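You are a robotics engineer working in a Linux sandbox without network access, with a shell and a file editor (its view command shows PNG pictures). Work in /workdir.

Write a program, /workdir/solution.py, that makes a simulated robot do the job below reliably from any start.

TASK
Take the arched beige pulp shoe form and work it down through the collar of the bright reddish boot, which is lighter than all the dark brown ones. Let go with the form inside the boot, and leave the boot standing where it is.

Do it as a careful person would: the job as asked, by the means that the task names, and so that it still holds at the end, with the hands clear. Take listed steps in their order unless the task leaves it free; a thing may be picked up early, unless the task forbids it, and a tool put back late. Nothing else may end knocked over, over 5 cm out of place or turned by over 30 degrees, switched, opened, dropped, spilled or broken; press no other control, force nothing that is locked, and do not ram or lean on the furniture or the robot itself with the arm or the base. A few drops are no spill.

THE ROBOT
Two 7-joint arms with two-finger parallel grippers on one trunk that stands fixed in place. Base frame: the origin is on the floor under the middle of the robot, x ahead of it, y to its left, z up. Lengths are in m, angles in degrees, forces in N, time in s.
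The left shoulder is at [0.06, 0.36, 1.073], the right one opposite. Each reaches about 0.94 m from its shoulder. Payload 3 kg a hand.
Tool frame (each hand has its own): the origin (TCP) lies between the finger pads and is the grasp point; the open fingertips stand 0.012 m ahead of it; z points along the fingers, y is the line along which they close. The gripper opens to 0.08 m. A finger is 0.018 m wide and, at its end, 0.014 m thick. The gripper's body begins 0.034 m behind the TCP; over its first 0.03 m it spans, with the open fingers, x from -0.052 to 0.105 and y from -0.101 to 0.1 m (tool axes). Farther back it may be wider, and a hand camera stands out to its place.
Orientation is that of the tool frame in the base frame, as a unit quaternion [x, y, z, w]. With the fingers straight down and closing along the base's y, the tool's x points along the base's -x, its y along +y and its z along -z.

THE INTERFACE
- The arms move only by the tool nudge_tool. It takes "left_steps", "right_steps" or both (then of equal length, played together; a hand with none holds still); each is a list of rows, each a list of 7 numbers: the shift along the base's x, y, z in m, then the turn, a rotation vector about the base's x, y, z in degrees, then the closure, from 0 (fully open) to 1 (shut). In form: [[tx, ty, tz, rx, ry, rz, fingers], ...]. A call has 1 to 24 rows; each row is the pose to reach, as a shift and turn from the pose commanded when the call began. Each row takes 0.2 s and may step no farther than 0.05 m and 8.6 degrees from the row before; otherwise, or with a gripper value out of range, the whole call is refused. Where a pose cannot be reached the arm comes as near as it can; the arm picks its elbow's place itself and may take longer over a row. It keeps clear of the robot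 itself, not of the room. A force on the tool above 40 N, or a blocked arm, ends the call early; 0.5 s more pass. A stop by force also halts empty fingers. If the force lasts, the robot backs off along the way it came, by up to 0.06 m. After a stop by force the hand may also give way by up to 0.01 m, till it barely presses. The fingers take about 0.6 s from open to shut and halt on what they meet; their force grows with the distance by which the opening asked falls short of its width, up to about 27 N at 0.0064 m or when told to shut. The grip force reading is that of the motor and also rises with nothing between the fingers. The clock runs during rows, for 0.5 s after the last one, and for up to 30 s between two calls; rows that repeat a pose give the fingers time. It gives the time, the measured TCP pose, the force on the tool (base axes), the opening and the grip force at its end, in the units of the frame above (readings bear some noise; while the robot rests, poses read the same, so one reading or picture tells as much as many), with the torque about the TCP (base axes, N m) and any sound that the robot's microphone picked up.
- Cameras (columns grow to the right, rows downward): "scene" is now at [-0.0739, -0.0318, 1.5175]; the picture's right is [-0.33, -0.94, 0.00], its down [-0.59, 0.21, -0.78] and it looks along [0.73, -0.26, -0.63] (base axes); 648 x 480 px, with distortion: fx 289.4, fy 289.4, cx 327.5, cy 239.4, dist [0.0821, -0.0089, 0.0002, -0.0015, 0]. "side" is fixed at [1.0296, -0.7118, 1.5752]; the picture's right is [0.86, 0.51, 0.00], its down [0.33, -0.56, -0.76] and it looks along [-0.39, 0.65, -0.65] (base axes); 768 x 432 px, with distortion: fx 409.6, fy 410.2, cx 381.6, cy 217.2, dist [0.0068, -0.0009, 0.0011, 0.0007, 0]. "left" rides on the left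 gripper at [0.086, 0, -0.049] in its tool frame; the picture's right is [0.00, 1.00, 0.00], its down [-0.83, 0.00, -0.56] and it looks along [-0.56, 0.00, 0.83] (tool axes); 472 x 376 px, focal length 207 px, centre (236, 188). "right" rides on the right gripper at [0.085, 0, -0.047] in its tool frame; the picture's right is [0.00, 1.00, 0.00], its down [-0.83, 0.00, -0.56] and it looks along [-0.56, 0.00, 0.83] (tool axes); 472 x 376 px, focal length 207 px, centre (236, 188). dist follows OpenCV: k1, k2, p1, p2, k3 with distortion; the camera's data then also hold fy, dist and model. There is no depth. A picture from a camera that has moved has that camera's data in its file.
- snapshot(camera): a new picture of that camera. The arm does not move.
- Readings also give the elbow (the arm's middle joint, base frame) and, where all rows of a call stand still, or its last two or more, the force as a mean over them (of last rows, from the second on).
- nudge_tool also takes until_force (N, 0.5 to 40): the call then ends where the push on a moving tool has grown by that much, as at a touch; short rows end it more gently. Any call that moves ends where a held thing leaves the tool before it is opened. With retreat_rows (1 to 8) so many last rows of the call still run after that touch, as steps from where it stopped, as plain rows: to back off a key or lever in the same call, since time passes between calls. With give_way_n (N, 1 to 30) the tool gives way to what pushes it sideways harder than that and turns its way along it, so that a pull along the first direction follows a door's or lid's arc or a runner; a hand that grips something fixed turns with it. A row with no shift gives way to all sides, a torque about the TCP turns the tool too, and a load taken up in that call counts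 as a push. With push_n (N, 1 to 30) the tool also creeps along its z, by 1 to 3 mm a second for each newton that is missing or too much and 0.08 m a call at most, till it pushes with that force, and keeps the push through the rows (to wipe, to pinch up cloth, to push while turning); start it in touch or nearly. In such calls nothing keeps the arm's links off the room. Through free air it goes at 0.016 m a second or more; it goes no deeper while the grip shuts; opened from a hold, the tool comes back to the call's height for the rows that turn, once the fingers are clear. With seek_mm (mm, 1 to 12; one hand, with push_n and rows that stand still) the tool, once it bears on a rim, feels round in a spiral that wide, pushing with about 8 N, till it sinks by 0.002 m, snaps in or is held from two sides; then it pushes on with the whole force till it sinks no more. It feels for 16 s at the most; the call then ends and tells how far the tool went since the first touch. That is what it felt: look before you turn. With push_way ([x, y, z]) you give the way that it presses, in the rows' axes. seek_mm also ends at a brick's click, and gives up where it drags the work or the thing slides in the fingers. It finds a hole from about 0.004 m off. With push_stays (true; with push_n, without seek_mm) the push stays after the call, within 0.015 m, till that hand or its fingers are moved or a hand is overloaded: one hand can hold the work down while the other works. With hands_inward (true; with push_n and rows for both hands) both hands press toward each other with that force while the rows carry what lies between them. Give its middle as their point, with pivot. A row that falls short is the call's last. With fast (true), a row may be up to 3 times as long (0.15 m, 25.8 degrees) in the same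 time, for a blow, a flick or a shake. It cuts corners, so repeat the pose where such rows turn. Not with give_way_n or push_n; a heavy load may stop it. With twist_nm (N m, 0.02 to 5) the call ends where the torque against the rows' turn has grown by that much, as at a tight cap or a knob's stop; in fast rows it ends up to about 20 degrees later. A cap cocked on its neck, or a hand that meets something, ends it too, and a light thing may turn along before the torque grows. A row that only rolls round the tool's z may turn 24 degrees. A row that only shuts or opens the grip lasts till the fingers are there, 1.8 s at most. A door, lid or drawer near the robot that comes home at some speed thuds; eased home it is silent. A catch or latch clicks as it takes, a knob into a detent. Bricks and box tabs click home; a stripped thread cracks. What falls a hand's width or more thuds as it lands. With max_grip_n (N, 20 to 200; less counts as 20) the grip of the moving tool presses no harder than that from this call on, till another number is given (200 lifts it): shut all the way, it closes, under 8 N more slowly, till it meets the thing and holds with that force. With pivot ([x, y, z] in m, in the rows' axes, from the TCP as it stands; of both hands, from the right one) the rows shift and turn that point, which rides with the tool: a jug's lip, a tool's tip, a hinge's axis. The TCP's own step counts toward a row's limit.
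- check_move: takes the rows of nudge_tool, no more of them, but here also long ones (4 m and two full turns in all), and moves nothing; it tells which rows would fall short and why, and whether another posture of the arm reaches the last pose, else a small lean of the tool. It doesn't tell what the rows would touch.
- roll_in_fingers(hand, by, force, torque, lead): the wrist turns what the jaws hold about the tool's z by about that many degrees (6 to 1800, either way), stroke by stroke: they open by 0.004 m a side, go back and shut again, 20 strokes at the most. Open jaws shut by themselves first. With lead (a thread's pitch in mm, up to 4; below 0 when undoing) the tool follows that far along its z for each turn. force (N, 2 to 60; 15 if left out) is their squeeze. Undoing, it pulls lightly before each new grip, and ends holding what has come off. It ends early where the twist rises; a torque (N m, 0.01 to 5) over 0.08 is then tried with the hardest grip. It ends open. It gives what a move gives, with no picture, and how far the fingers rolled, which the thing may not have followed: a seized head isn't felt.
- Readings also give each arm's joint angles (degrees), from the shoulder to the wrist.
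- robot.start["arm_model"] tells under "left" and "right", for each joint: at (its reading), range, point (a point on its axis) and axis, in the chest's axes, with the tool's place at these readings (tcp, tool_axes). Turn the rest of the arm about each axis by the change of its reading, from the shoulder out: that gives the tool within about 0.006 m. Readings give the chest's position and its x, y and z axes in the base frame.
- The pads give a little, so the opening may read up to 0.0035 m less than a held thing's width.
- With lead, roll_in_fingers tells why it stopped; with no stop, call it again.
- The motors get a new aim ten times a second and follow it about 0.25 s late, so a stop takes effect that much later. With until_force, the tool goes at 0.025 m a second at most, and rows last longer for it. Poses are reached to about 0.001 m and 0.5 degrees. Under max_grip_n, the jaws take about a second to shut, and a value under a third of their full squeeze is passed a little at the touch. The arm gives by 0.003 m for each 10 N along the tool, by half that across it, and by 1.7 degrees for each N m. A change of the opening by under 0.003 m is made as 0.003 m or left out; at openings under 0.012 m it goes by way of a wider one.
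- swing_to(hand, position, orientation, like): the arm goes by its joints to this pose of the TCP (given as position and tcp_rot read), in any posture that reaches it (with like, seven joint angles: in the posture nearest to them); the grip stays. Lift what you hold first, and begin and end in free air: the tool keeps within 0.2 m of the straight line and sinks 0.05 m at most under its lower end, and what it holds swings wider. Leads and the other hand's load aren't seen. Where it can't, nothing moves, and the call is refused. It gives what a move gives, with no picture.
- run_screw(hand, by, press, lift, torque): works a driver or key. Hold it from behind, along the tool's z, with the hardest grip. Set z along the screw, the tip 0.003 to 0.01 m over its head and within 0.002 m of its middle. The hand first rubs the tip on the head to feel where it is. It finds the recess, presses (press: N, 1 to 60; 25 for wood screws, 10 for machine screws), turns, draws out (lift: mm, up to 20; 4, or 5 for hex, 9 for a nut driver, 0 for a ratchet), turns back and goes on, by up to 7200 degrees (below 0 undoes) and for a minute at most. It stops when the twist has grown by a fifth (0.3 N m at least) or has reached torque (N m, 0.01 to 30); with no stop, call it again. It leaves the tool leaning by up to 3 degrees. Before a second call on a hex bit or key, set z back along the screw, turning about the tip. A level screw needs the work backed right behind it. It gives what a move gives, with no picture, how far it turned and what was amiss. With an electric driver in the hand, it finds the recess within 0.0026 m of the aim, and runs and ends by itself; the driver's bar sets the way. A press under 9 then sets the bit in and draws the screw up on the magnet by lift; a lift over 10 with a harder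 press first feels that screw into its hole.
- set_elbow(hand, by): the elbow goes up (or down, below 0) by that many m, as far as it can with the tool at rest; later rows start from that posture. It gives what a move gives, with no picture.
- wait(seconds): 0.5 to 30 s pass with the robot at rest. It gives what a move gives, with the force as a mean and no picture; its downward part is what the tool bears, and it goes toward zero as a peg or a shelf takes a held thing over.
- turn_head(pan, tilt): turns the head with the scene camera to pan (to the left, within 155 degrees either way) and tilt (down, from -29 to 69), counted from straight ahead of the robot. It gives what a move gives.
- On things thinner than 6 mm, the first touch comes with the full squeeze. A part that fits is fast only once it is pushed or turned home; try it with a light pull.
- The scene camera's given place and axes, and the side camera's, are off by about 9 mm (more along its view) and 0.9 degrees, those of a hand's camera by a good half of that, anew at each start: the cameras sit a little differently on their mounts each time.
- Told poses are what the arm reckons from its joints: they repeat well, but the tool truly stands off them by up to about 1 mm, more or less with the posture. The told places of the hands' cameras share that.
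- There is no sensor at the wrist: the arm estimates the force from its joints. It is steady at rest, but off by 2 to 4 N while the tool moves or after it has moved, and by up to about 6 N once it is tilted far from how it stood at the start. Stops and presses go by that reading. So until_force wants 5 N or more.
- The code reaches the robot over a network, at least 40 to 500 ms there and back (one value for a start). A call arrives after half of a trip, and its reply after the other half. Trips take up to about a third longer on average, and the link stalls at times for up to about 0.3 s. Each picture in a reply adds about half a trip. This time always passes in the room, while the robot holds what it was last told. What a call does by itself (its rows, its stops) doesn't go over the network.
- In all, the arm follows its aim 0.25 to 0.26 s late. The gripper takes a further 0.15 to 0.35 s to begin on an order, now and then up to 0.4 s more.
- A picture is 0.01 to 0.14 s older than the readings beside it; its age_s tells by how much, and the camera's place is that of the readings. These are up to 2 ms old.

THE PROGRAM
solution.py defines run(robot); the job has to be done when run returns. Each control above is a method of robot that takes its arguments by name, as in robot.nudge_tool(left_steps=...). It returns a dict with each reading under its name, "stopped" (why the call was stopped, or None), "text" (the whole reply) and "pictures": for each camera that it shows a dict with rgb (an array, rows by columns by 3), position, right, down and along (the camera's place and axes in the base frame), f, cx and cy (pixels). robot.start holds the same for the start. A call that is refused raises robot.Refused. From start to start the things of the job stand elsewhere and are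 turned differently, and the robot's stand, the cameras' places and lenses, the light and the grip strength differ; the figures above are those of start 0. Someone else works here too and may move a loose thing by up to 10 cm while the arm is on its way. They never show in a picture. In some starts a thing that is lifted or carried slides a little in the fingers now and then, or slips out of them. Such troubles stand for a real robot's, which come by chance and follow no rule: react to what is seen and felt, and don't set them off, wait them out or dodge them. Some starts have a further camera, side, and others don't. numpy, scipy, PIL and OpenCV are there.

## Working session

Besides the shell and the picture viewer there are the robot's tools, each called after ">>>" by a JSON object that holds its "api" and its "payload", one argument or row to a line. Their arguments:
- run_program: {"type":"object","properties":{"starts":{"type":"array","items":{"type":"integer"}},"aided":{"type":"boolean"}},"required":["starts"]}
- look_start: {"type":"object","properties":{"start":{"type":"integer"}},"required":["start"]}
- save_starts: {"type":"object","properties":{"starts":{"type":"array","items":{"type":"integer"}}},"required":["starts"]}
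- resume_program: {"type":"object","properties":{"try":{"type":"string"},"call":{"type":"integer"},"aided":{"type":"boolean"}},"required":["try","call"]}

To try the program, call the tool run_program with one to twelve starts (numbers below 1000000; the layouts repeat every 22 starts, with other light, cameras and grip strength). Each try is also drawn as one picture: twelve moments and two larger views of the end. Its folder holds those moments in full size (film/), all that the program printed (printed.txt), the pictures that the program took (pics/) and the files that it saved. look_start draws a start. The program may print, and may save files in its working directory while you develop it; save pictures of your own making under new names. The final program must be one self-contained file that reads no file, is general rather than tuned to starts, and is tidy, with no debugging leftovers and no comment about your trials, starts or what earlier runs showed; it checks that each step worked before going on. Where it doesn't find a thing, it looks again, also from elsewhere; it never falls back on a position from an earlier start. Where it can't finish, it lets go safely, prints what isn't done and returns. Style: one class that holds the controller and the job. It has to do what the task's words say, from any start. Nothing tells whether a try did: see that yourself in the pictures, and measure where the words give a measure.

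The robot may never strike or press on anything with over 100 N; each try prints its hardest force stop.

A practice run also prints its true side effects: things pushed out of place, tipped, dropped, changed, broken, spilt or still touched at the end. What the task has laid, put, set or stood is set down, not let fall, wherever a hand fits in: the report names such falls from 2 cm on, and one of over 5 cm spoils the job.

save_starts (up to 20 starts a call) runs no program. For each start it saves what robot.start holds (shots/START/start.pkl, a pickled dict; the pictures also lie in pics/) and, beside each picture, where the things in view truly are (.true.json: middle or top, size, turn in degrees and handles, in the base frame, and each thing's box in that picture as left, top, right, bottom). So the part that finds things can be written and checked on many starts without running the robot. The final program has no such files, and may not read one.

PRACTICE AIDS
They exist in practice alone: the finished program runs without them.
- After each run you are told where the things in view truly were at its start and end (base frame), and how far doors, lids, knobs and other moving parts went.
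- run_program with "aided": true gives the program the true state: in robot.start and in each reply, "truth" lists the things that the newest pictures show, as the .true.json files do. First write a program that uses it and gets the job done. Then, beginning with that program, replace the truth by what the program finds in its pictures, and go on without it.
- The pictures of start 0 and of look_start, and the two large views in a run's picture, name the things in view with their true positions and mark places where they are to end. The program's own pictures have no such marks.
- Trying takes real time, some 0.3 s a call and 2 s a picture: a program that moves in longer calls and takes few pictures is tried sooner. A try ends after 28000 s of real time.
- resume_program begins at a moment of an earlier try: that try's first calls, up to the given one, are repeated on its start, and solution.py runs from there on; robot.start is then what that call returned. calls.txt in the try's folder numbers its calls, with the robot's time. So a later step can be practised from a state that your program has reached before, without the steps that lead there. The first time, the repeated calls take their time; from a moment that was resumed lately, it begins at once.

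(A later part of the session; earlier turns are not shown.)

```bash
        return np.concatenate([((project(seen.view, thing.pose, seen.points) - seen.targets) * seen.normals).sum(1)
                               for thing in things for seen in thing.sightings])

    blocks = [thing.change for thing in things] + ([camera.mount] if camera else [])
    weights = np.concatenate([thing.slack for thing in things] + ([CAMERA_SLACK] if camera else [])) ** -2
    now, slopes = misses(), []
    for block in blocks:
        for axis in range(6):
            block[axis] += 1e-5
            slopes.append((misses() - now) / 1e-5)
            block[axis] -= 1e-5
    slopes = np.array(slopes)
    for spread in spreads:
        trusted = slopes / (1 + (now / spread) ** 2)
        step = np.linalg.solve(trusted @ slopes.T + np.diag(weights), trusted @ now + weights * np.concatenate(blocks))
        for block, change in zip(blocks, step.reshape(-1, 6)):
            block -= change
        now = misses()


def resight(thing, name, views, reach):
    thing.sightings = [sight(view, name, thing.pose, reach) for view in views]
    thing.support = min(seen.support for seen in thing.sightings)


def trace(thing, name, view, reaches=(10, 6, 4, 3)):
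    """Draws the thing's outline onto the edges in one view."""
    for reach in reaches:
        resight(thing, name, [view], reach)
        adjust([thing], spreads=(reach, reach / 2, reach / 4, reach / 6))
    resight(thing, name, [view], 3)
    return thing


def contrast(view, name, pose, shifts):
    """For each shift of the pose, how much more the inside of its outline looks like the thing than the outside."""
    traced = outline(view, name, pose)
    if traced is None:
        return np.zeros(shifts.shape[:-1])
    points, _, normals = (part[::max(1, len(part) // 36)] for part in traced)
    pixels = project(view, np.eye(4), apply(pose, points) + shifts[..., None, :])
    probe = normals * 0.009 * view.focal / distance(view.told, pose)
    likeness = view.likeness[name]
    inside = np.minimum(sample(likeness, pixels - probe), sample(likeness, pixels - 2 * probe))
    return ((inside - sample(likeness, pixels + probe)) * sample(view.free, pixels)).mean(-1)


def search(name, views, guess, yaws, across, up=0.0):
    """Turns and slides the guessed pose about, and gives the best contrast with its pose."""
    level = np.arange(-across, across + 0.001, 0.01)
    shifts = lattice(level, level, np.arange(-up, up + 0.001, 0.015))
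    results = []
    for yaw in yaws:
        pose = shift(*guess[:3, 3]) @ turn('z', yaw) @ shift(*-guess[:3, 3]) @ guess
        scores = [contrast(view, name, pose, shifts) for view in views]
        total = np.mean(scores, 0)
        if len(views) > 1:
            total = (total + 3 * np.mean([maximum_filter(score, 3) for score in scores], 0)) / 4
        best = np.unravel_index(total.argmax(), total.shape)
        results.append((total[best], shift(*shifts[best]) @ pose))
    return max(results, key=lambda result: result[0])


def likely_places(name, views):
    """The six spots in front of the robot where the views agree best on the thing's colour."""
    spots = lattice(np.arange(0.4, 1.08, 0.015), np.arange(-0.8, 0.7, 0.015), np.arange(0.74, 0.94, 0.015))
    votes = 1
    for view in views:
        if name == 'boot':
            heat = cv2.GaussianBlur(view.reddish * view.rgb[..., 0] ** 2, (0, 0), 8)
        else:
            heat = view.likeness[name] * view.rgb[..., 0]
            heat = np.maximum(cv2.GaussianBlur(heat, (0, 0), 5) - cv2.GaussianBlur(heat, (0, 0), 16), 0)
        votes = votes * sample(heat * view.free, project(view, np.eye(4), spots))
    for _ in range(6):
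        place = spots[np.unravel_index(votes.argmax(), votes.shape)]
        votes[np.linalg.norm((spots - place)[..., :2], axis=-1) < 0.09] = -1
        yield place


def is_light(boot, views):
    """Whether the boot at this pose is clearly lighter than the other reddish and brown things in the views."""
    own, others = [], []
    for view in views:
        inside, leather = silhouette(view, 'boot', boot) > 0, view.reddish * view.free > 0.7
        own.extend(view.rgb[inside & leather, 0])
        others.extend(view.rgb[~inside & leather, 0])
    return len(own) > 60 and (len(others) < len(own) / 2 or np.median(own) > LIGHTER * np.median(others))


def detect(name, views):
    """Rough poses at which the standing form, or the light boot, may be in these views; the likeliest first."""
    found = []
    for place in likely_places(name, views):
        pose = search(name, views, raised(shift(*place), -0.05), range(0, 360, 20), 0.07, 0.045)[1]
        score, pose = search(name, views, pose, range(-15, 16, 5), 0.02, 0.03)
        score += np.mean([trace(new_thing(pose, LOOSE_SLACK), name, view, (6, 4, 3)).support for view in views])
        if score > 1 and (name == 'form' or is_light(pose, views)):
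            found.append((score, pose))
    return [pose for _, pose in sorted(found, key=lambda result: -result[0])]


def spot(name, view, guess, slack):
    """The thing traced in one view, near the guess or else as far off as someone may have pushed it; or None."""
    for yaws, across in (((-10, 0, 10), 0.03), (range(0, 360, 15), 0.14)):
        score, pose = search(name, [view], guess, yaws, across)
        thing = trace(new_thing(pose, slack), name, view)
        if score > 0.3 and thing.support > GOOD_SUPPORT:
            return thing
    return None


def form_in_collar(boot):
    """Whether the steepest of the boot's views shows the form in its collar."""
    view = min((seen.view for seen in boot.sightings), key=lambda view: view.told[2, 2])
    leather = np.average(view.rgb[..., 0], weights=silhouette(view, 'boot', boot.pose) * view.reddish + 1e-9)
    opening = hull(view, boot.pose, 0.85 * SURFACES['boot'][-1] + 0.15 * COLLAR)
    return (view.likeness['form'] * (view.rgb[..., 1] > 0.6 * leather) * opening).sum() > 100


def form_over_rim(boot):
    """Whether all of the boot's views agree on something beige above its rim."""
    spots = COLLAR + lattice(np.arange(-20, 21), np.arange(-10, 11), np.arange(2, 14)) * 0.003
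    beige = [sample(seen.view.likeness['form'], project(seen.view, boot.pose, spots)) for seen in boot.sightings]
    return (np.min(beige, 0) > 0.5).sum() > 20
E
cat > src/b_job.py <<'E'


# The job

SIDE = {'left': 1, 'right': -1}
OPEN, AJAR, FREE, LOOSE, SLACK, SHUT = 0.0, 0.55, 0.8, 0.84, 0.87, 1.0
GENTLY = {'step': 0.005, 'degrees': 3, 'until_force': 7}
CLEAR_HEIGHT = 0.27  # So high over the bench, the hand passes over all boots.
ATTEMPTS = 5
# What the camera aims at, from how far, and from which sides and elevations.
TOURS = {'boot': ([-0.04, 0, 0.13], 0.28, ((75, 35), (0, 40), (0, 78), (-75, 35))),
         'form': ([0, 0, 0.04], 0.26, ((55, 45), (-30, 50), (10, 68)))}
LOOKOUTS = ((0.75, -0.05, 0.8), (0.75, -0.4, 0.8), (0.75, 0.25, 0.8))
# The form's way (as for `hanging`) from over the boot, toe first through the collar and curling in under
# the instep: the usual one, and a flatter and a steeper one for where the arm's reach asks for them.
CURL = [(-33, 195, 47.5), (-33, 183, 41.5), (-30, 179, 39.5)]
WAYS_IN = ([(-81, 381, 61), (-81, 336, 61), (-60, 302, 61), (-42, 273, 60.5), (-30, 251, 60), (-26, 230, 58.5),
            (-29, 212, 54.5), *CURL],
           [(-110, 378, 51), (-110, 333, 51), (-83, 302, 51), (-51, 273, 55), (-35, 251, 57), (-29, 230, 56.5),
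            (-30, 212, 53.5), *CURL],
           [(-52, 381, 71), (-52, 336, 71), (-39, 298, 71), (-35, 270, 65), (-29, 251, 61), (-26, 230, 58.5),
            (-29, 212, 54.5), *CURL])
# The fingers' closure and their way from there on. They slacken so that the toe settles on the insole, take
# a new hold, work the toe forward, lower the loose tongue, and slide the form on into the vamp.
WAY_DOWN = ((SLACK, [(-34, 179, 39.5), (-36, 184, 37.5)]),
            (SHUT, [(-36, 184, 37.5), (-34, 185.5, 37), (-31, 185, 36.5), (-28, 183.5, 36.5)]),
            (LOOSE, [(-33, 183.5, 36.5), (-46, 175, 45.5), (-60, 164, 53.5), (-70, 157, 56.5), (-76, 155, 56.5),
                     (-60, 153, 56.5), (-44, 151, 56.5)]))


def hanging(x, z, pitch):
    """The form's pose in the boot, toe down by `pitch`, with its pinch point at x and z (mm)."""
    return shift(x / 1000, 0, z / 1000) @ turn('y', pitch) @ shift(*-PINCH)


def pinch(side, roll):
    """The tool's pose on the form: the fingers along the tongue, rolled in its plane, the camera on either side."""
    return shift(*PINCH) @ turn('y', -46.5) @ turn('z', 90 * side) @ turn('x', 180) @ turn('y', roll)


def require(condition, trouble):
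    if not condition:
        raise RuntimeError(trouble)


class ShoeFormJob:
    """Drives the robot through the job. A step that fails raises RuntimeError, and the job is taken up afresh."""

    def __init__(self, robot):
        self.robot, self.state, self.hand = robot, robot.start, 'right'
        self.closure = dict.fromkeys(SIDE, OPEN)
        self.cameras = {hand: new_camera(robot.start['pictures'][hand]) for hand in SIDE}
        self.landmarks = {hand: [] for hand in SIDE}
        views = [self.view(hand, robot.start) for hand in SIDE]
        self.guesses = {name: detect(name, views) for name in SURFACES}
        self.form = self.boot = self.form_home = self.grasp = self.planned_grasp = None

    # Moving

    def tool_of(self, hand):
        turned = Rotation.from_quat(self.state[hand + '_tcp_rot']).as_rotvec()
        return offset([*self.state[hand + '_position'], *turned])

    @property
    def tool(self):
        return self.tool_of(self.hand)

    @property
    def holding(self):
        return self.closure[self.hand] == SHUT and self.state[self.hand + '_finger_gap'] > 0.0012

    def shoulder(self, hand):
        return np.add(self.robot.start['chest position'], self.robot.start['arm_model'][hand]['point'][0])

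    def wrist(self, pose):
        """Where the wrist is, from the shoulder, with the tool at this pose."""
        return apply(pose, [0, 0, -0.207]) - self.shoulder(self.hand)

    def spare_reach(self, pose):
        wrist = self.wrist(pose)
        return 0.719 - np.hypot(wrist @ pose[:3, 2], np.linalg.norm(np.cross(wrist, pose[:3, 2])) - 0.088)

    def within_reach(self, pose):
        inward = shift(*0.01 * turn('z', heading(-self.wrist(pose)))[:3, 0])
        while self.spare_reach(pose) < 0.02 and np.linalg.norm(self.wrist(pose)[:2]) > 0.3:
            pose = inward @ pose
        return pose

    def winding(self, pose, joint=-45):
        """The tool's twist at this pose, and how far that winds the arm's last joint from the given angle."""
        middle = heading(self.wrist(pose)) + 180 + SIDE[self.hand] * joint
        wound = (twist_and_lean(pose)[0] - middle + 180) % 360 - 180
        return middle + wound, wound

    def swing(self, end, start=None, degrees=20):
        """Poses from the start, or from here, to the end that twist the way round which the last joint allows."""
        if start is None:
            start, first = self.tool, self.winding(self.tool, self.state[self.hand + '_joint angles'][6])[0]
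        else:
            first = self.winding(start)[0]
        last = self.winding(end)[0]
        ends = ([*pose[:3, 3], twist, *twist_and_lean(pose)[1]] for pose, twist in ((start, first), (end, last)))
        rows = np.linspace(*ends, int(abs(last - first) / degrees) + 2)
        return [leaning_tool(row[:3], row[3], row[4:]) for row in rows[1:]]

    def steps(self, poses):
        now, closure = self.tool, self.closure[self.hand]
        rows = [np.r_[(pose - now)[:3, 3], np.degrees(rotvec(pose @ np.linalg.inv(now))), closure] for pose in poses]
        return {self.hand + '_steps': np.array(rows).tolist()}

    def move(self, poses, step=0.04, degrees=8, **options):
        """Goes through the poses, and tells whether the tool arrived."""
        path = [self.tool]
        for end in poses:
            start = path[-1]
            way = np.r_[relative(start, end)[:3, 3], rotvec(relative(start, end))]
            count = int(max(distance(start, end) / step, angle(start, end) / degrees)) + 1
            path += [start @ offset(way * (index + 1) / count) for index in range(count)]
        for first in range(1, len(path), 20):
            part = path[first:first + 20]
            self.state = self.robot.nudge_tool(**self.steps(part), **options)
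            if self.state['stopped'] or distance(part[-1], self.tool) > 0.005 or angle(part[-1], self.tool) > 2.5:
                return False
        return True

    def grip(self, closure, pose):
        self.closure[self.hand] = closure
        self.move([pose] * 5)

    def rise(self):
        lack = self.boot.pose[2, 3] + CLEAR_HEIGHT - self.tool[2, 3] if self.boot else 0
        if lack > 0.01:
            self.move([self.within_reach(raised(self.tool, lack))], step=0.02)

    def travel(self, pose):
        self.rise()
        return self.move(self.swing(pose))

    def park(self):
        pose = leaning_tool((0.48, 0.48 * SIDE[self.hand], 1.22), 180 - 20 * SIDE[self.hand])
        if distance(pose, self.tool) > 0.02:
            self.travel(pose)

    def work_with(self, hand):
        self.hand = 'left' if hand == 'right' else 'right'
        self.park()
        self.hand = hand

    # Looking

    def view(self, hand, reply):
        view = new_view(reply['pictures'][hand], self.cameras[hand])
        finger = FINGER + [0, self.state[hand + '_finger_gap'] / 2, 0]
        for side in (-1, 1):
            hide(view, hull(view, self.tool_of(hand), finger * [1, side, 1]), 3 if self.landmarks[hand] else 12)
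        return view

    def look(self):
        return self.view(self.hand, self.robot.snapshot(camera=self.hand))

    def look_at(self, target, away, around, elevation):
        """A view of the target, lower if the reach needs it; `around` counts from the side toward the shoulder."""
        facing = shift(*target) @ turn('z', heading(self.shoulder(self.hand) - target) + around)
        for lowered in range(elevation, min(elevation, 44) - 1, -3):
            camera = facing @ turn('y', -lowered) @ shift(away, 0, 0)
            pose = camera @ turn('y', 55.8) @ turn('x', 180) @ shift(-0.086, 0, 0.049)
            if self.boot:
                pose[2, 3] = max(pose[2, 3], self.boot.pose[2, 3] + CLEAR_HEIGHT)
            if self.spare_reach(pose) > -0.02:
                break
        self.travel(self.within_reach(pose))
        return self.look()

    def measure(self, name, guess):
        """Views the thing from several sides, which also tells where the camera sits; None if it is not there."""
        point, away, sides = TOURS[name]
        camera, landmarks = self.cameras[self.hand], self.landmarks[self.hand]
        for _ in range(3):
            sightings = []
            for side in sides:
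                seen = spot(name, self.look_at(apply(guess, point), away, *side), guess, LOOSE_SLACK)
                if seen:
                    sightings += seen.sightings
                    guess = shift(*seen.pose[:3, 3]) @ turn('z', heading(seen.pose[:3, 0]))
            if len(sightings) < 2:
                return None
            thing, mount = new_thing(guess, STANDING_SLACK[name], sightings=sightings), camera.mount.copy()
            views = [seen.view for seen in sightings]
            for spreads, reach in (((30, 10, 3, 1, 0.6), 4), ((2, 1, 0.6), 3), ((2, 1, 0.6, 0.6), 3)):
                adjust(landmarks + [thing], camera, spreads)
                resight(thing, name, views, reach)
            if len(views) >= len(sides) - 1 and thing.support > FAIR_SUPPORT:
                landmarks.append(thing)
                return thing
            camera.mount = mount
            if landmarks:
                adjust(landmarks)
        return None

    def find(self, name):
        """Measures the thing where it was last seen, or else looks for it along the whole bench."""
        for lookout in (None, *LOOKOUTS):
            if lookout:
                self.guesses[name] = detect(name, [self.look_at(lookout, 0.5, around, 55) for around in (35, -35)])
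            for guess in self.guesses[name][:2]:
                thing = self.measure(name, guess)
                if thing and (name == 'form' or is_light(thing.pose, [seen.view for seen in thing.sightings])):
                    self.guesses[name] = [thing.pose]
                    return thing
        raise RuntimeError(f'the {name} is nowhere to be seen standing on the bench')

    def check_place(self, name, thing, view, point, tolerance):
        """Makes sure that the view shows the thing where it was measured, and gives that sighting."""
        seen = spot(name, view, thing.pose, SLIDING_SLACK)
        if seen:
            self.guesses[name] = [seen.pose]
        require(seen and distance(seen.pose, thing.pose, point) < tolerance, f'the {name} is not where it was measured')
        return seen.sightings

    def check_form(self):
        self.form.sightings += self.check_place('form', self.form, self.look(), PINCH, 0.005)
        adjust(self.landmarks[self.hand], self.cameras[self.hand])

    def check_grasp(self):
        """Measures how the form sits in the fingers, and gives the view with the form blanked out."""
        require(self.holding, 'the form is not in the fingers')
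        view, seat, best = self.look(), np.linalg.inv(self.planned_grasp), None
        for slide, roll in lattice([0, 0.006], [0, -10, 10, -20, 20]).reshape(-1, 2):
            held = trace(new_thing(self.tool @ shift(0, 0, slide) @ turn('y', roll), HELD_SLACK, seat), 'form', view)
            if not best or held.support > best.support + 0.05:
                best = held
            if best.support > SURE_SUPPORT:
                break
        require(best.support > FAIR_SUPPORT, 'the form does not sit in the fingers as it should')
        grasp = relative(best.pose, self.tool)
        slid, turned = distance(grasp, self.planned_grasp), angle(grasp, self.planned_grasp)
        self.grasp = grasp if slid > 0.004 or turned > 2 else self.planned_grasp
        require(slid < 0.008 and turned < 9, 'the form has shifted in the fingers')
        hide(view, silhouette(view, 'form', best.pose), 3)
        return view

    # Handling

    def plan(self, routes, most_roll):
        """The easiest grasp that lets the hand take the form along one of the routes, with that route; or None."""
        options = []
        for side, roll in lattice([-1, 1], range(-most_roll, most_roll + 1, 5)).reshape(-1, 2):
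            grasp = pinch(side, roll)
            for rank, route in enumerate(routes):
                poses = [pose @ grasp for pose in (self.form.pose, raised(self.form.pose, 0.04), *route)]
                spare = min(map(self.spare_reach, poses))
                wound = max(abs(self.winding(pose)[1]) for pose in poses)
                if spare > 0.002:
                    cost = (roll / 12) ** 2 + 0.04 / spare + max(0, wound - 140) / 10 + 0.4 * side + 0.5 * (rank > 0)
                    options.append((cost, grasp, route, poses))
        for _, grasp, route, poses in sorted(options, key=lambda option: option[0])[:15]:
            near = poses[0] @ shift(0, 0, -0.05)
            way = [*self.swing(raised(near, 0.1), degrees=90), near, *poses[:2], *self.swing(poses[2], poses[1], 60)]
            try:
                if 'would fall short' not in self.robot.check_move(**self.steps(way + poses[3:]))['text']:
                    return grasp, route
            except self.robot.Refused:
                continue
        return None

    def take_form(self, grasp):
        self.travel(raised(self.form.pose @ grasp @ shift(0, 0, -0.05), 0.1))
        self.check_form()
        self.closure[self.hand] = AJAR
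        require(self.move([self.form.pose @ grasp @ shift(0, 0, -0.05)], step=0.02), 'the hand did not reach the form')
        self.check_form()
        way = [self.form.pose @ grasp @ shift(0, 0, back) for back in (-0.04, 0)]
        require(self.move(way, step=0.012), 'the fingers did not reach the tongue')
        self.grasp = self.planned_grasp = grasp
        self.grip(SHUT, self.tool)
        if self.holding:
            self.move([raised(self.tool, 0.04)], step=0.01)
        self.check_grasp()

    def carry(self, pose):
        """Takes the form up and over to this pose, and tells whether it arrived."""
        end, start = pose @ self.grasp, self.tool
        start[:2, 3] += 0.2 * (end - start)[:2, 3]
        start[2, 3] = max(start[2, 3], end[2, 3] - 0.05)
        return self.move([start], step=0.03) and self.move(self.swing(end), step=0.03)

    def set_down(self, pose):
        """Stands the form on the bench at this pose, and lets go."""
        if np.linalg.norm((pose @ self.grasp - self.tool)[:2, 3]) > 0.06:
            self.carry(raised(pose, 0.16))
        self.move(self.swing(raised(pose, 0.025) @ self.grasp), step=0.02)
        self.move([raised(pose, -0.001) @ self.grasp], **GENTLY)
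        self.guesses['form'] = [pose]
        self.back_off()

    def back_off(self):
        self.grip(AJAR, self.tool)
        self.move([self.tool @ shift(0, 0, -0.05)], step=0.015)
        self.closure[self.hand] = OPEN
        self.rise()

    def bring_form_nearer(self):
        """Stands the form where it was first found, pointing away from the right shoulder, which eases the reach."""
        goal = shift(*self.form_home) @ turn('z', heading(self.form_home - self.shoulder('right')))
        plan = self.plan([[raised(goal, 0.04), goal]], 30)
        if not plan:
            self.work_with('left')
            self.form = self.find('form')
            plan = self.plan([[raised(goal, 0.04), goal]], 30)
        require(plan, 'neither hand reaches the form')
        self.take_form(plan[0])
        self.set_down(goal)
        self.work_with('right')
        self.form = self.find('form')

    def work_in(self, route):
        """Works the form down through the collar, and tells whether it passed. If not, it is drawn out again."""
        require(self.move([pose @ self.grasp for pose in route[:2]], **GENTLY), 'the form did not get to the collar')
        self.check_grasp()
        poses = [pose @ self.grasp for pose in route]
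        if self.move(poses[2:4], **GENTLY) and self.move(poses[4:], **GENTLY) and self.holding:
            return True
        require(self.holding, 'the form is not in the fingers')
        nearest = np.argmin([distance(pose, self.tool) for pose in poses])
        self.move(poses[:max(nearest, 1)][::-1], step=0.008, degrees=4)
        return False

    def lay_down(self):
        """Lays the form on the insole, as far forward as it goes with little force."""
        grasp = self.planned_grasp @ turn('y', np.degrees(rotvec(relative(self.planned_grasp, self.grasp))[1]))
        for closure, way in WAY_DOWN:
            first, *others = (self.boot.pose @ hanging(*pose) @ grasp for pose in way)
            self.grip(closure, first)
            if not self.move(others, **GENTLY) and closure != SHUT:
                break

    def leave_collar(self):
        """Lets go and goes up, opening wide only once the fingers are over the rim."""
        self.grip(FREE, shift(*-0.004 * self.boot.pose[:3, 0]) @ self.tool)
        self.move([raised(self.tool, 0.04)], step=0.01)
        self.closure[self.hand] = OPEN
        self.rise()

    def let_go(self):
        if self.boot and distance(self.tool, self.boot.pose @ shift(*COLLAR)) < 0.11:
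            self.leave_collar()
        elif self.holding:
            self.set_down(self.form.pose)
        elif self.closure[self.hand] != OPEN:
            self.back_off()

    def put_form_in(self):
        self.form = self.find('form')
        if self.form_home is None:
            self.form_home = self.form.pose[:3, 3]
        ways = [[hanging(*pose) for pose in way] for way in WAYS_IN]
        routes = [[self.boot.pose @ pose for pose in way] for way in ways]
        plan = self.plan(routes, 15)
        if not plan:
            self.bring_form_nearer()
            plan = self.plan(routes, 20)
        require(plan, 'the hand cannot reach into the boot with the form')
        way = next(way for way, route in zip(ways, routes) if route is plan[1])
        self.take_form(plan[0])
        for ahead, aside in ((0, 0), (0.002, 0.002), (0.002, -0.002)):
            route = [self.boot.pose @ shift(ahead, aside, 0) @ pose for pose in way]
            arrived = self.carry(route[0])
            self.check_place('boot', self.boot, self.check_grasp(), COLLAR, 0.008)
            require(arrived, 'the hand did not get over the boot')
            if self.work_in(route):
                self.lay_down()
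                self.leave_collar()
                return
        raise RuntimeError('the form does not pass the collar')

    def run(self):
        done = False
        for attempts_left in range(ATTEMPTS, -1, -1):
            try:
                self.work_with('right')
                self.boot = self.find('boot')
                done = self.grasp is not None and form_in_collar(self.boot)
                if done or not attempts_left:
                    break
                self.put_form_in()
            except (RuntimeError, self.robot.Refused) as trouble:
                print(f'Setback: {trouble}.')
                self.let_go()
        self.park()
        if not done:
            print('Not done: the form was not seen inside the standing boot.')
        elif form_over_rim(self.boot):
            print('Not quite done: the form is in the boot, but its tongue stands over the rim.')
        else:
            print('Done: the form lies in the boot.')


def run(robot):
    ShoeFormJob(robot).run()
E
python3 - <<'E'
s=open('/workdir/src/c_dev.py').read()
s=s.replace("return self.view(reply['pictures'][self.hand], self.hand)","return self.view(self.hand, reply)")
s=s.replace("def plan(self, routes, rolls):\n        p = super().plan(routes, rolls)","def plan(self, routes, most):\n        p = super().plan(routes, most); rolls = range(-30, 31, 5)")
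s=s.replace("log('grasp', self.n,","self.grasp is not None and log('grasp', self.n,")
open('/workdir/src/c_dev.py','w').write(s)
E
cat > tl.py <<'E'
import pickle,glob,json,time,sys
exec(open('src/a_vision.py').read()); exec(open('src/b_job.py').read())
np.set_printoptions(suppress=True,linewidth=180,precision=2,legacy='1.25')
def tpose(t):
    if 'boot' in t['name']: return shift(*t['centre'])@turn('z',t['yaw'])@shift(0,.0017,-.099)
    return shift(*t['centre'])@turn('z',t['yaw'])@shift(0,.0011,-.049)@turn('x',.8)
def tool(st,h='right'):
    T=shift(*st[h+'_position']); T[:3,:3]=Rotation.from_quat(st[h+'_tcp_rot']).as_matrix(); return T
def err(A,B):
    D=relative(A,B); return np.r_[D[:3,3]*1e3,np.degrees(rotvec(D))]
def draw(v,items,sc=2):
    im=cv2.resize(v.raw[:,:,::-1],None,fx=sc,fy=sc,interpolation=cv2.INTER_CUBIC)
    m=cv2.resize(v.free,None,fx=sc,fy=sc,interpolation=cv2.INTER_NEAREST)<.5; im[m]=(im[m]*.7+[60,0,60]).astype(np.uint8)
    for n,p in items:
        o=outline(v,n,p)
        for c in (o[1] if o else []): cv2.circle(im,tuple((c*sc-.5).round().astype(int)),0,(0,255,255))
    return im[::-1,::-1].copy()
def grid(ims,cols,f='pics/a.png'):
    ims=list(ims)
    while len(ims)%cols: ims.append(ims[0]*0)
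    cv2.imwrite(f,np.vstack([np.hstack(ims[i:i+cols]) for i in range(0,len(ims),cols)]))
def reload(f,mount=None):
    D=pickle.load(open(f,'rb')); cam=SimpleNamespace(mount=D['mount'] if mount is None else mount,white=D['white'])
    v=new_view(D['pic'],cam); h=D['hand']; v.tool=tool(D['state'],h); v.gap=D['state'][h+'_finger_gap']; v.D=D; v.raw=D['pic']['rgb']
    for s in (-1,1): hide(v,hull(v,v.tool,(FINGER+[0,v.gap/2,0])*[1,s,1]),3)
    return v
E
cat > t5.py <<'E'
exec(open('tl.py').read())
for d in sorted(glob.glob('shots/*'))[int(sys.argv[1])::2]:
    st=pickle.load(open(f'{d}/start.pkl','rb')); T={t['name']:t for f in glob.glob(f'{d}/pics/*.true.json') for t in json.load(open(f))['things']}
    j=ShoeFormJob(SimpleNamespace(start=st)); o=[]
    for n,k in (('boot','reddish left boot'),('form','pulp shoe form')):
        P=tpose(T[k]); o.append([int(distance(P,g)<.04 and angle(P,g)<15) for g in j.guesses[n]])
    print(d[6:],*o,'' if o[0][:1]==o[1][:1]==[1] else 'BAD')
E
cat > t14.py <<'E'
exec(open('tl.py').read())
for d in sorted(glob.glob('runs/02[01]_start*')):
    F=sorted(glob.glob(d+'/v_*.pkl')); o=d[-4:]
    for fs,D in ((F[:4],pickle.load(open(F[5],'rb'))),(F[-4:],pickle.load(open(F[-1],'rb')))):
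        vs=[reload(f,D['mount']) for f in fs]; b=new_thing(D['boot'],LOOSE_SLACK); resight(b,'boot',vs,3)
        own, others = [], []
        for view in vs:
            inside, leather = silhouette(view, 'boot', b.pose) > 0, view.reddish * view.free > 0.7
            own.extend(view.rgb[inside & leather, 0]); others.extend(view.rgb[~inside & leather, 0])
        o+=f' | {int(form_in_collar(b))}{int(form_over_rim(b))} {np.median(own)/np.median(others):.2f} {len(others)/len(own):.1f}'
    print(o)
E
export OMP_NUM_THREADS=1; ./build.sh; python3 t14.py
```

```text
845 solution.py
1000 | 00 2.03 0.6 | 10 2.05 0.7
1001 | 00 2.34 0.7 | 00 2.34 0.8
1002 | 00 2.26 0.9 | 10 2.34 0.9
1003 | 00 2.13 0.7 | 10 2.16 0.6
1004 | 00 2.16 0.8 | 10 2.19 0.8
1005 | 00 2.11 1.0 | 10 2.10 1.1
1006 | 00 2.12 0.8 | 10 2.12 0.8
1007 | 00 1.67 1.1 | 10 1.72 1.2
1008 | 00 1.93 0.9 | 10 1.85 0.9
1009 | 00 1.73 0.9 | 10 1.76 0.9
1010 | 00 2.00 0.6 | 10 2.11 0.5
1011 | 00 2.44 1.1 | 10 2.43 1.1
1012 | 00 2.11 1.0 | 10 2.09 0.9
1013 | 00 1.86 0.7 | 10 1.88 0.7
1014 | 00 1.65 1.7 | 10 1.64 1.7
1015 | 00 2.42 0.9 | 10 2.48 0.9
1016 | 00 1.74 1.4 | 10 1.76 1.4
1017 | 00 2.09 1.0 | 10 2.14 1.0
1018 | 00 2.09 1.3 | 10 2.04 1.3
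1019 | 00 2.17 0.6 | 10 2.14 0.6
```

>>> {"api": "save_starts", "payload": {
  "starts": [70001,70002,70003,70004,70005,70006,70007,70008,70009,70010,70011,70012,70013,70014,70015,70016,70017,70018,70019,70020]
}}

```text
shots/70001: start.pkl, pics/000_scene.true.json, pics/000_right.true.json, pics/000_left.true.json, pics/000_side.true.json
shots/70002: start.pkl, pics/000_scene.true.json, pics/000_right.true.json, pics/000_left.true.json, pics/000_side.true.json
shots/70003: start.pkl, pics/000_scene.true.json, pics/000_right.true.json, pics/000_left.true.json, pics/000_side.true.json
shots/70004: start.pkl, pics/000_scene.true.json, pics/000_right.true.json, pics/000_left.true.json, pics/000_side.true.json
shots/70005: start.pkl, pics/000_scene.true.json, pics/000_right.true.json, pics/000_left.true.json, pics/000_side.true.json
shots/70006: start.pkl, pics/000_scene.true.json, pics/000_right.true.json, pics/000_left.true.json, pics/000_side.true.json
shots/70007: start.pkl, pics/000_scene.true.json, pics/000_right.true.json, pics/000_left.true.json, pics/000_side.true.json
shots/70008: start.pkl, pics/000_scene.true.json, pics/000_right.true.json, pics/000_left.true.json, pics/000_side.true.json
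shots/70009: start.pkl, pics/000_scene.true.json, pics/000_right.true.json, pics/000_left.true.json, pics/000_side.true.json
shots/70010: start.pkl, pics/000_scene.true.json, pics/000_right.true.json, pics/000_left.true.json, pics/000_side.true.json
shots/70011: start.pkl, pics/000_scene.true.json, pics/000_right.true.json, pics/000_left.true.json, pics/000_side.true.json
shots/70012: start.pkl, pics/000_scene.true.json, pics/000_right.true.json, pics/000_left.true.json, pics/000_side.true.json
shots/70013: start.pkl, pics/000_scene.true.json, pics/000_right.true.json, pics/000_left.true.json, pics/000_side.true.json
shots/70014: start.pkl, pics/000_scene.true.json, pics/000_right.true.json, pics/000_left.true.json, pics/000_side.true.json
shots/70015: start.pkl, pics/000_scene.true.json, pics/000_right.true.json, pics/000_left.true.json, pics/000_side.true.json
shots/70016: start.pkl, pics/000_scene.true.json, pics/000_right.true.json, pics/000_left.true.json, pics/000_side.true.json
shots/70017: start.pkl, pics/000_scene.true.json, pics/000_right.true.json, pics/000_left.true.json, pics/000_side.true.json
shots/70018: start.pkl, pics/000_scene.true.json, pics/000_right.true.json, pics/000_left.true.json, pics/000_side.true.json
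shots/70019: start.pkl, pics/000_scene.true.json, pics/000_right.true.json, pics/000_left.true.json, pics/000_side.true.json
shots/70020: start.pkl, pics/000_scene.true.json, pics/000_right.true.json, pics/000_left.true.json, pics/000_side.true.json
```

>>> {"api": "save_starts", "payload": {
  "starts": [70021,70022,70023,70024,70025,70026,70027,70028,70029,70030,70031,70032,70033,70034,70035,70036,70037,70038,70039,70040]
}}

```text
shots/70021: start.pkl, pics/000_scene.true.json, pics/000_right.true.json, pics/000_left.true.json, pics/000_side.true.json
shots/70022: start.pkl, pics/000_scene.true.json, pics/000_right.true.json, pics/000_left.true.json, pics/000_side.true.json
shots/70023: start.pkl, pics/000_scene.true.json, pics/000_right.true.json, pics/000_left.true.json, pics/000_side.true.json
shots/70024: start.pkl, pics/000_scene.true.json, pics/000_right.true.json, pics/000_left.true.json, pics/000_side.true.json
shots/70025: start.pkl, pics/000_scene.true.json, pics/000_right.true.json, pics/000_left.true.json, pics/000_side.true.json
shots/70026: start.pkl, pics/000_scene.true.json, pics/000_right.true.json, pics/000_left.true.json, pics/000_side.true.json
shots/70027: start.pkl, pics/000_scene.true.json, pics/000_right.true.json, pics/000_left.true.json, pics/000_side.true.json
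shots/70028: start.pkl, pics/000_scene.true.json, pics/000_right.true.json, pics/000_left.true.json, pics/000_side.true.json
shots/70029: start.pkl, pics/000_scene.true.json, pics/000_right.true.json, pics/000_left.true.json, pics/000_side.true.json
shots/70030: start.pkl, pics/000_scene.true.json, pics/000_right.true.json, pics/000_left.true.json, pics/000_side.true.json
shots/70031: start.pkl, pics/000_scene.true.json, pics/000_right.true.json, pics/000_left.true.json, pics/000_side.true.json
shots/70032: start.pkl, pics/000_scene.true.json, pics/000_right.true.json, pics/000_left.true.json, pics/000_side.true.json
shots/70033: start.pkl, pics/000_scene.true.json, pics/000_right.true.json, pics/000_left.true.json, pics/000_side.true.json
shots/70034: start.pkl, pics/000_scene.true.json, pics/000_right.true.json, pics/000_left.true.json, pics/000_side.true.json
shots/70035: start.pkl, pics/000_scene.true.json, pics/000_right.true.json, pics/000_left.true.json, pics/000_side.true.json
shots/70036: start.pkl, pics/000_scene.true.json, pics/000_right.true.json, pics/000_left.true.json, pics/000_side.true.json
shots/70037: start.pkl, pics/000_scene.true.json, pics/000_right.true.json, pics/000_left.true.json, pics/000_side.true.json
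shots/70038: start.pkl, pics/000_scene.true.json, pics/000_right.true.json, pics/000_left.true.json, pics/000_side.true.json
shots/70039: start.pkl, pics/000_scene.true.json, pics/000_right.true.json, pics/000_left.true.json, pics/000_side.true.json
shots/70040: start.pkl, pics/000_scene.true.json, pics/000_right.true.json, pics/000_left.true.json, pics/000_side.true.json
```

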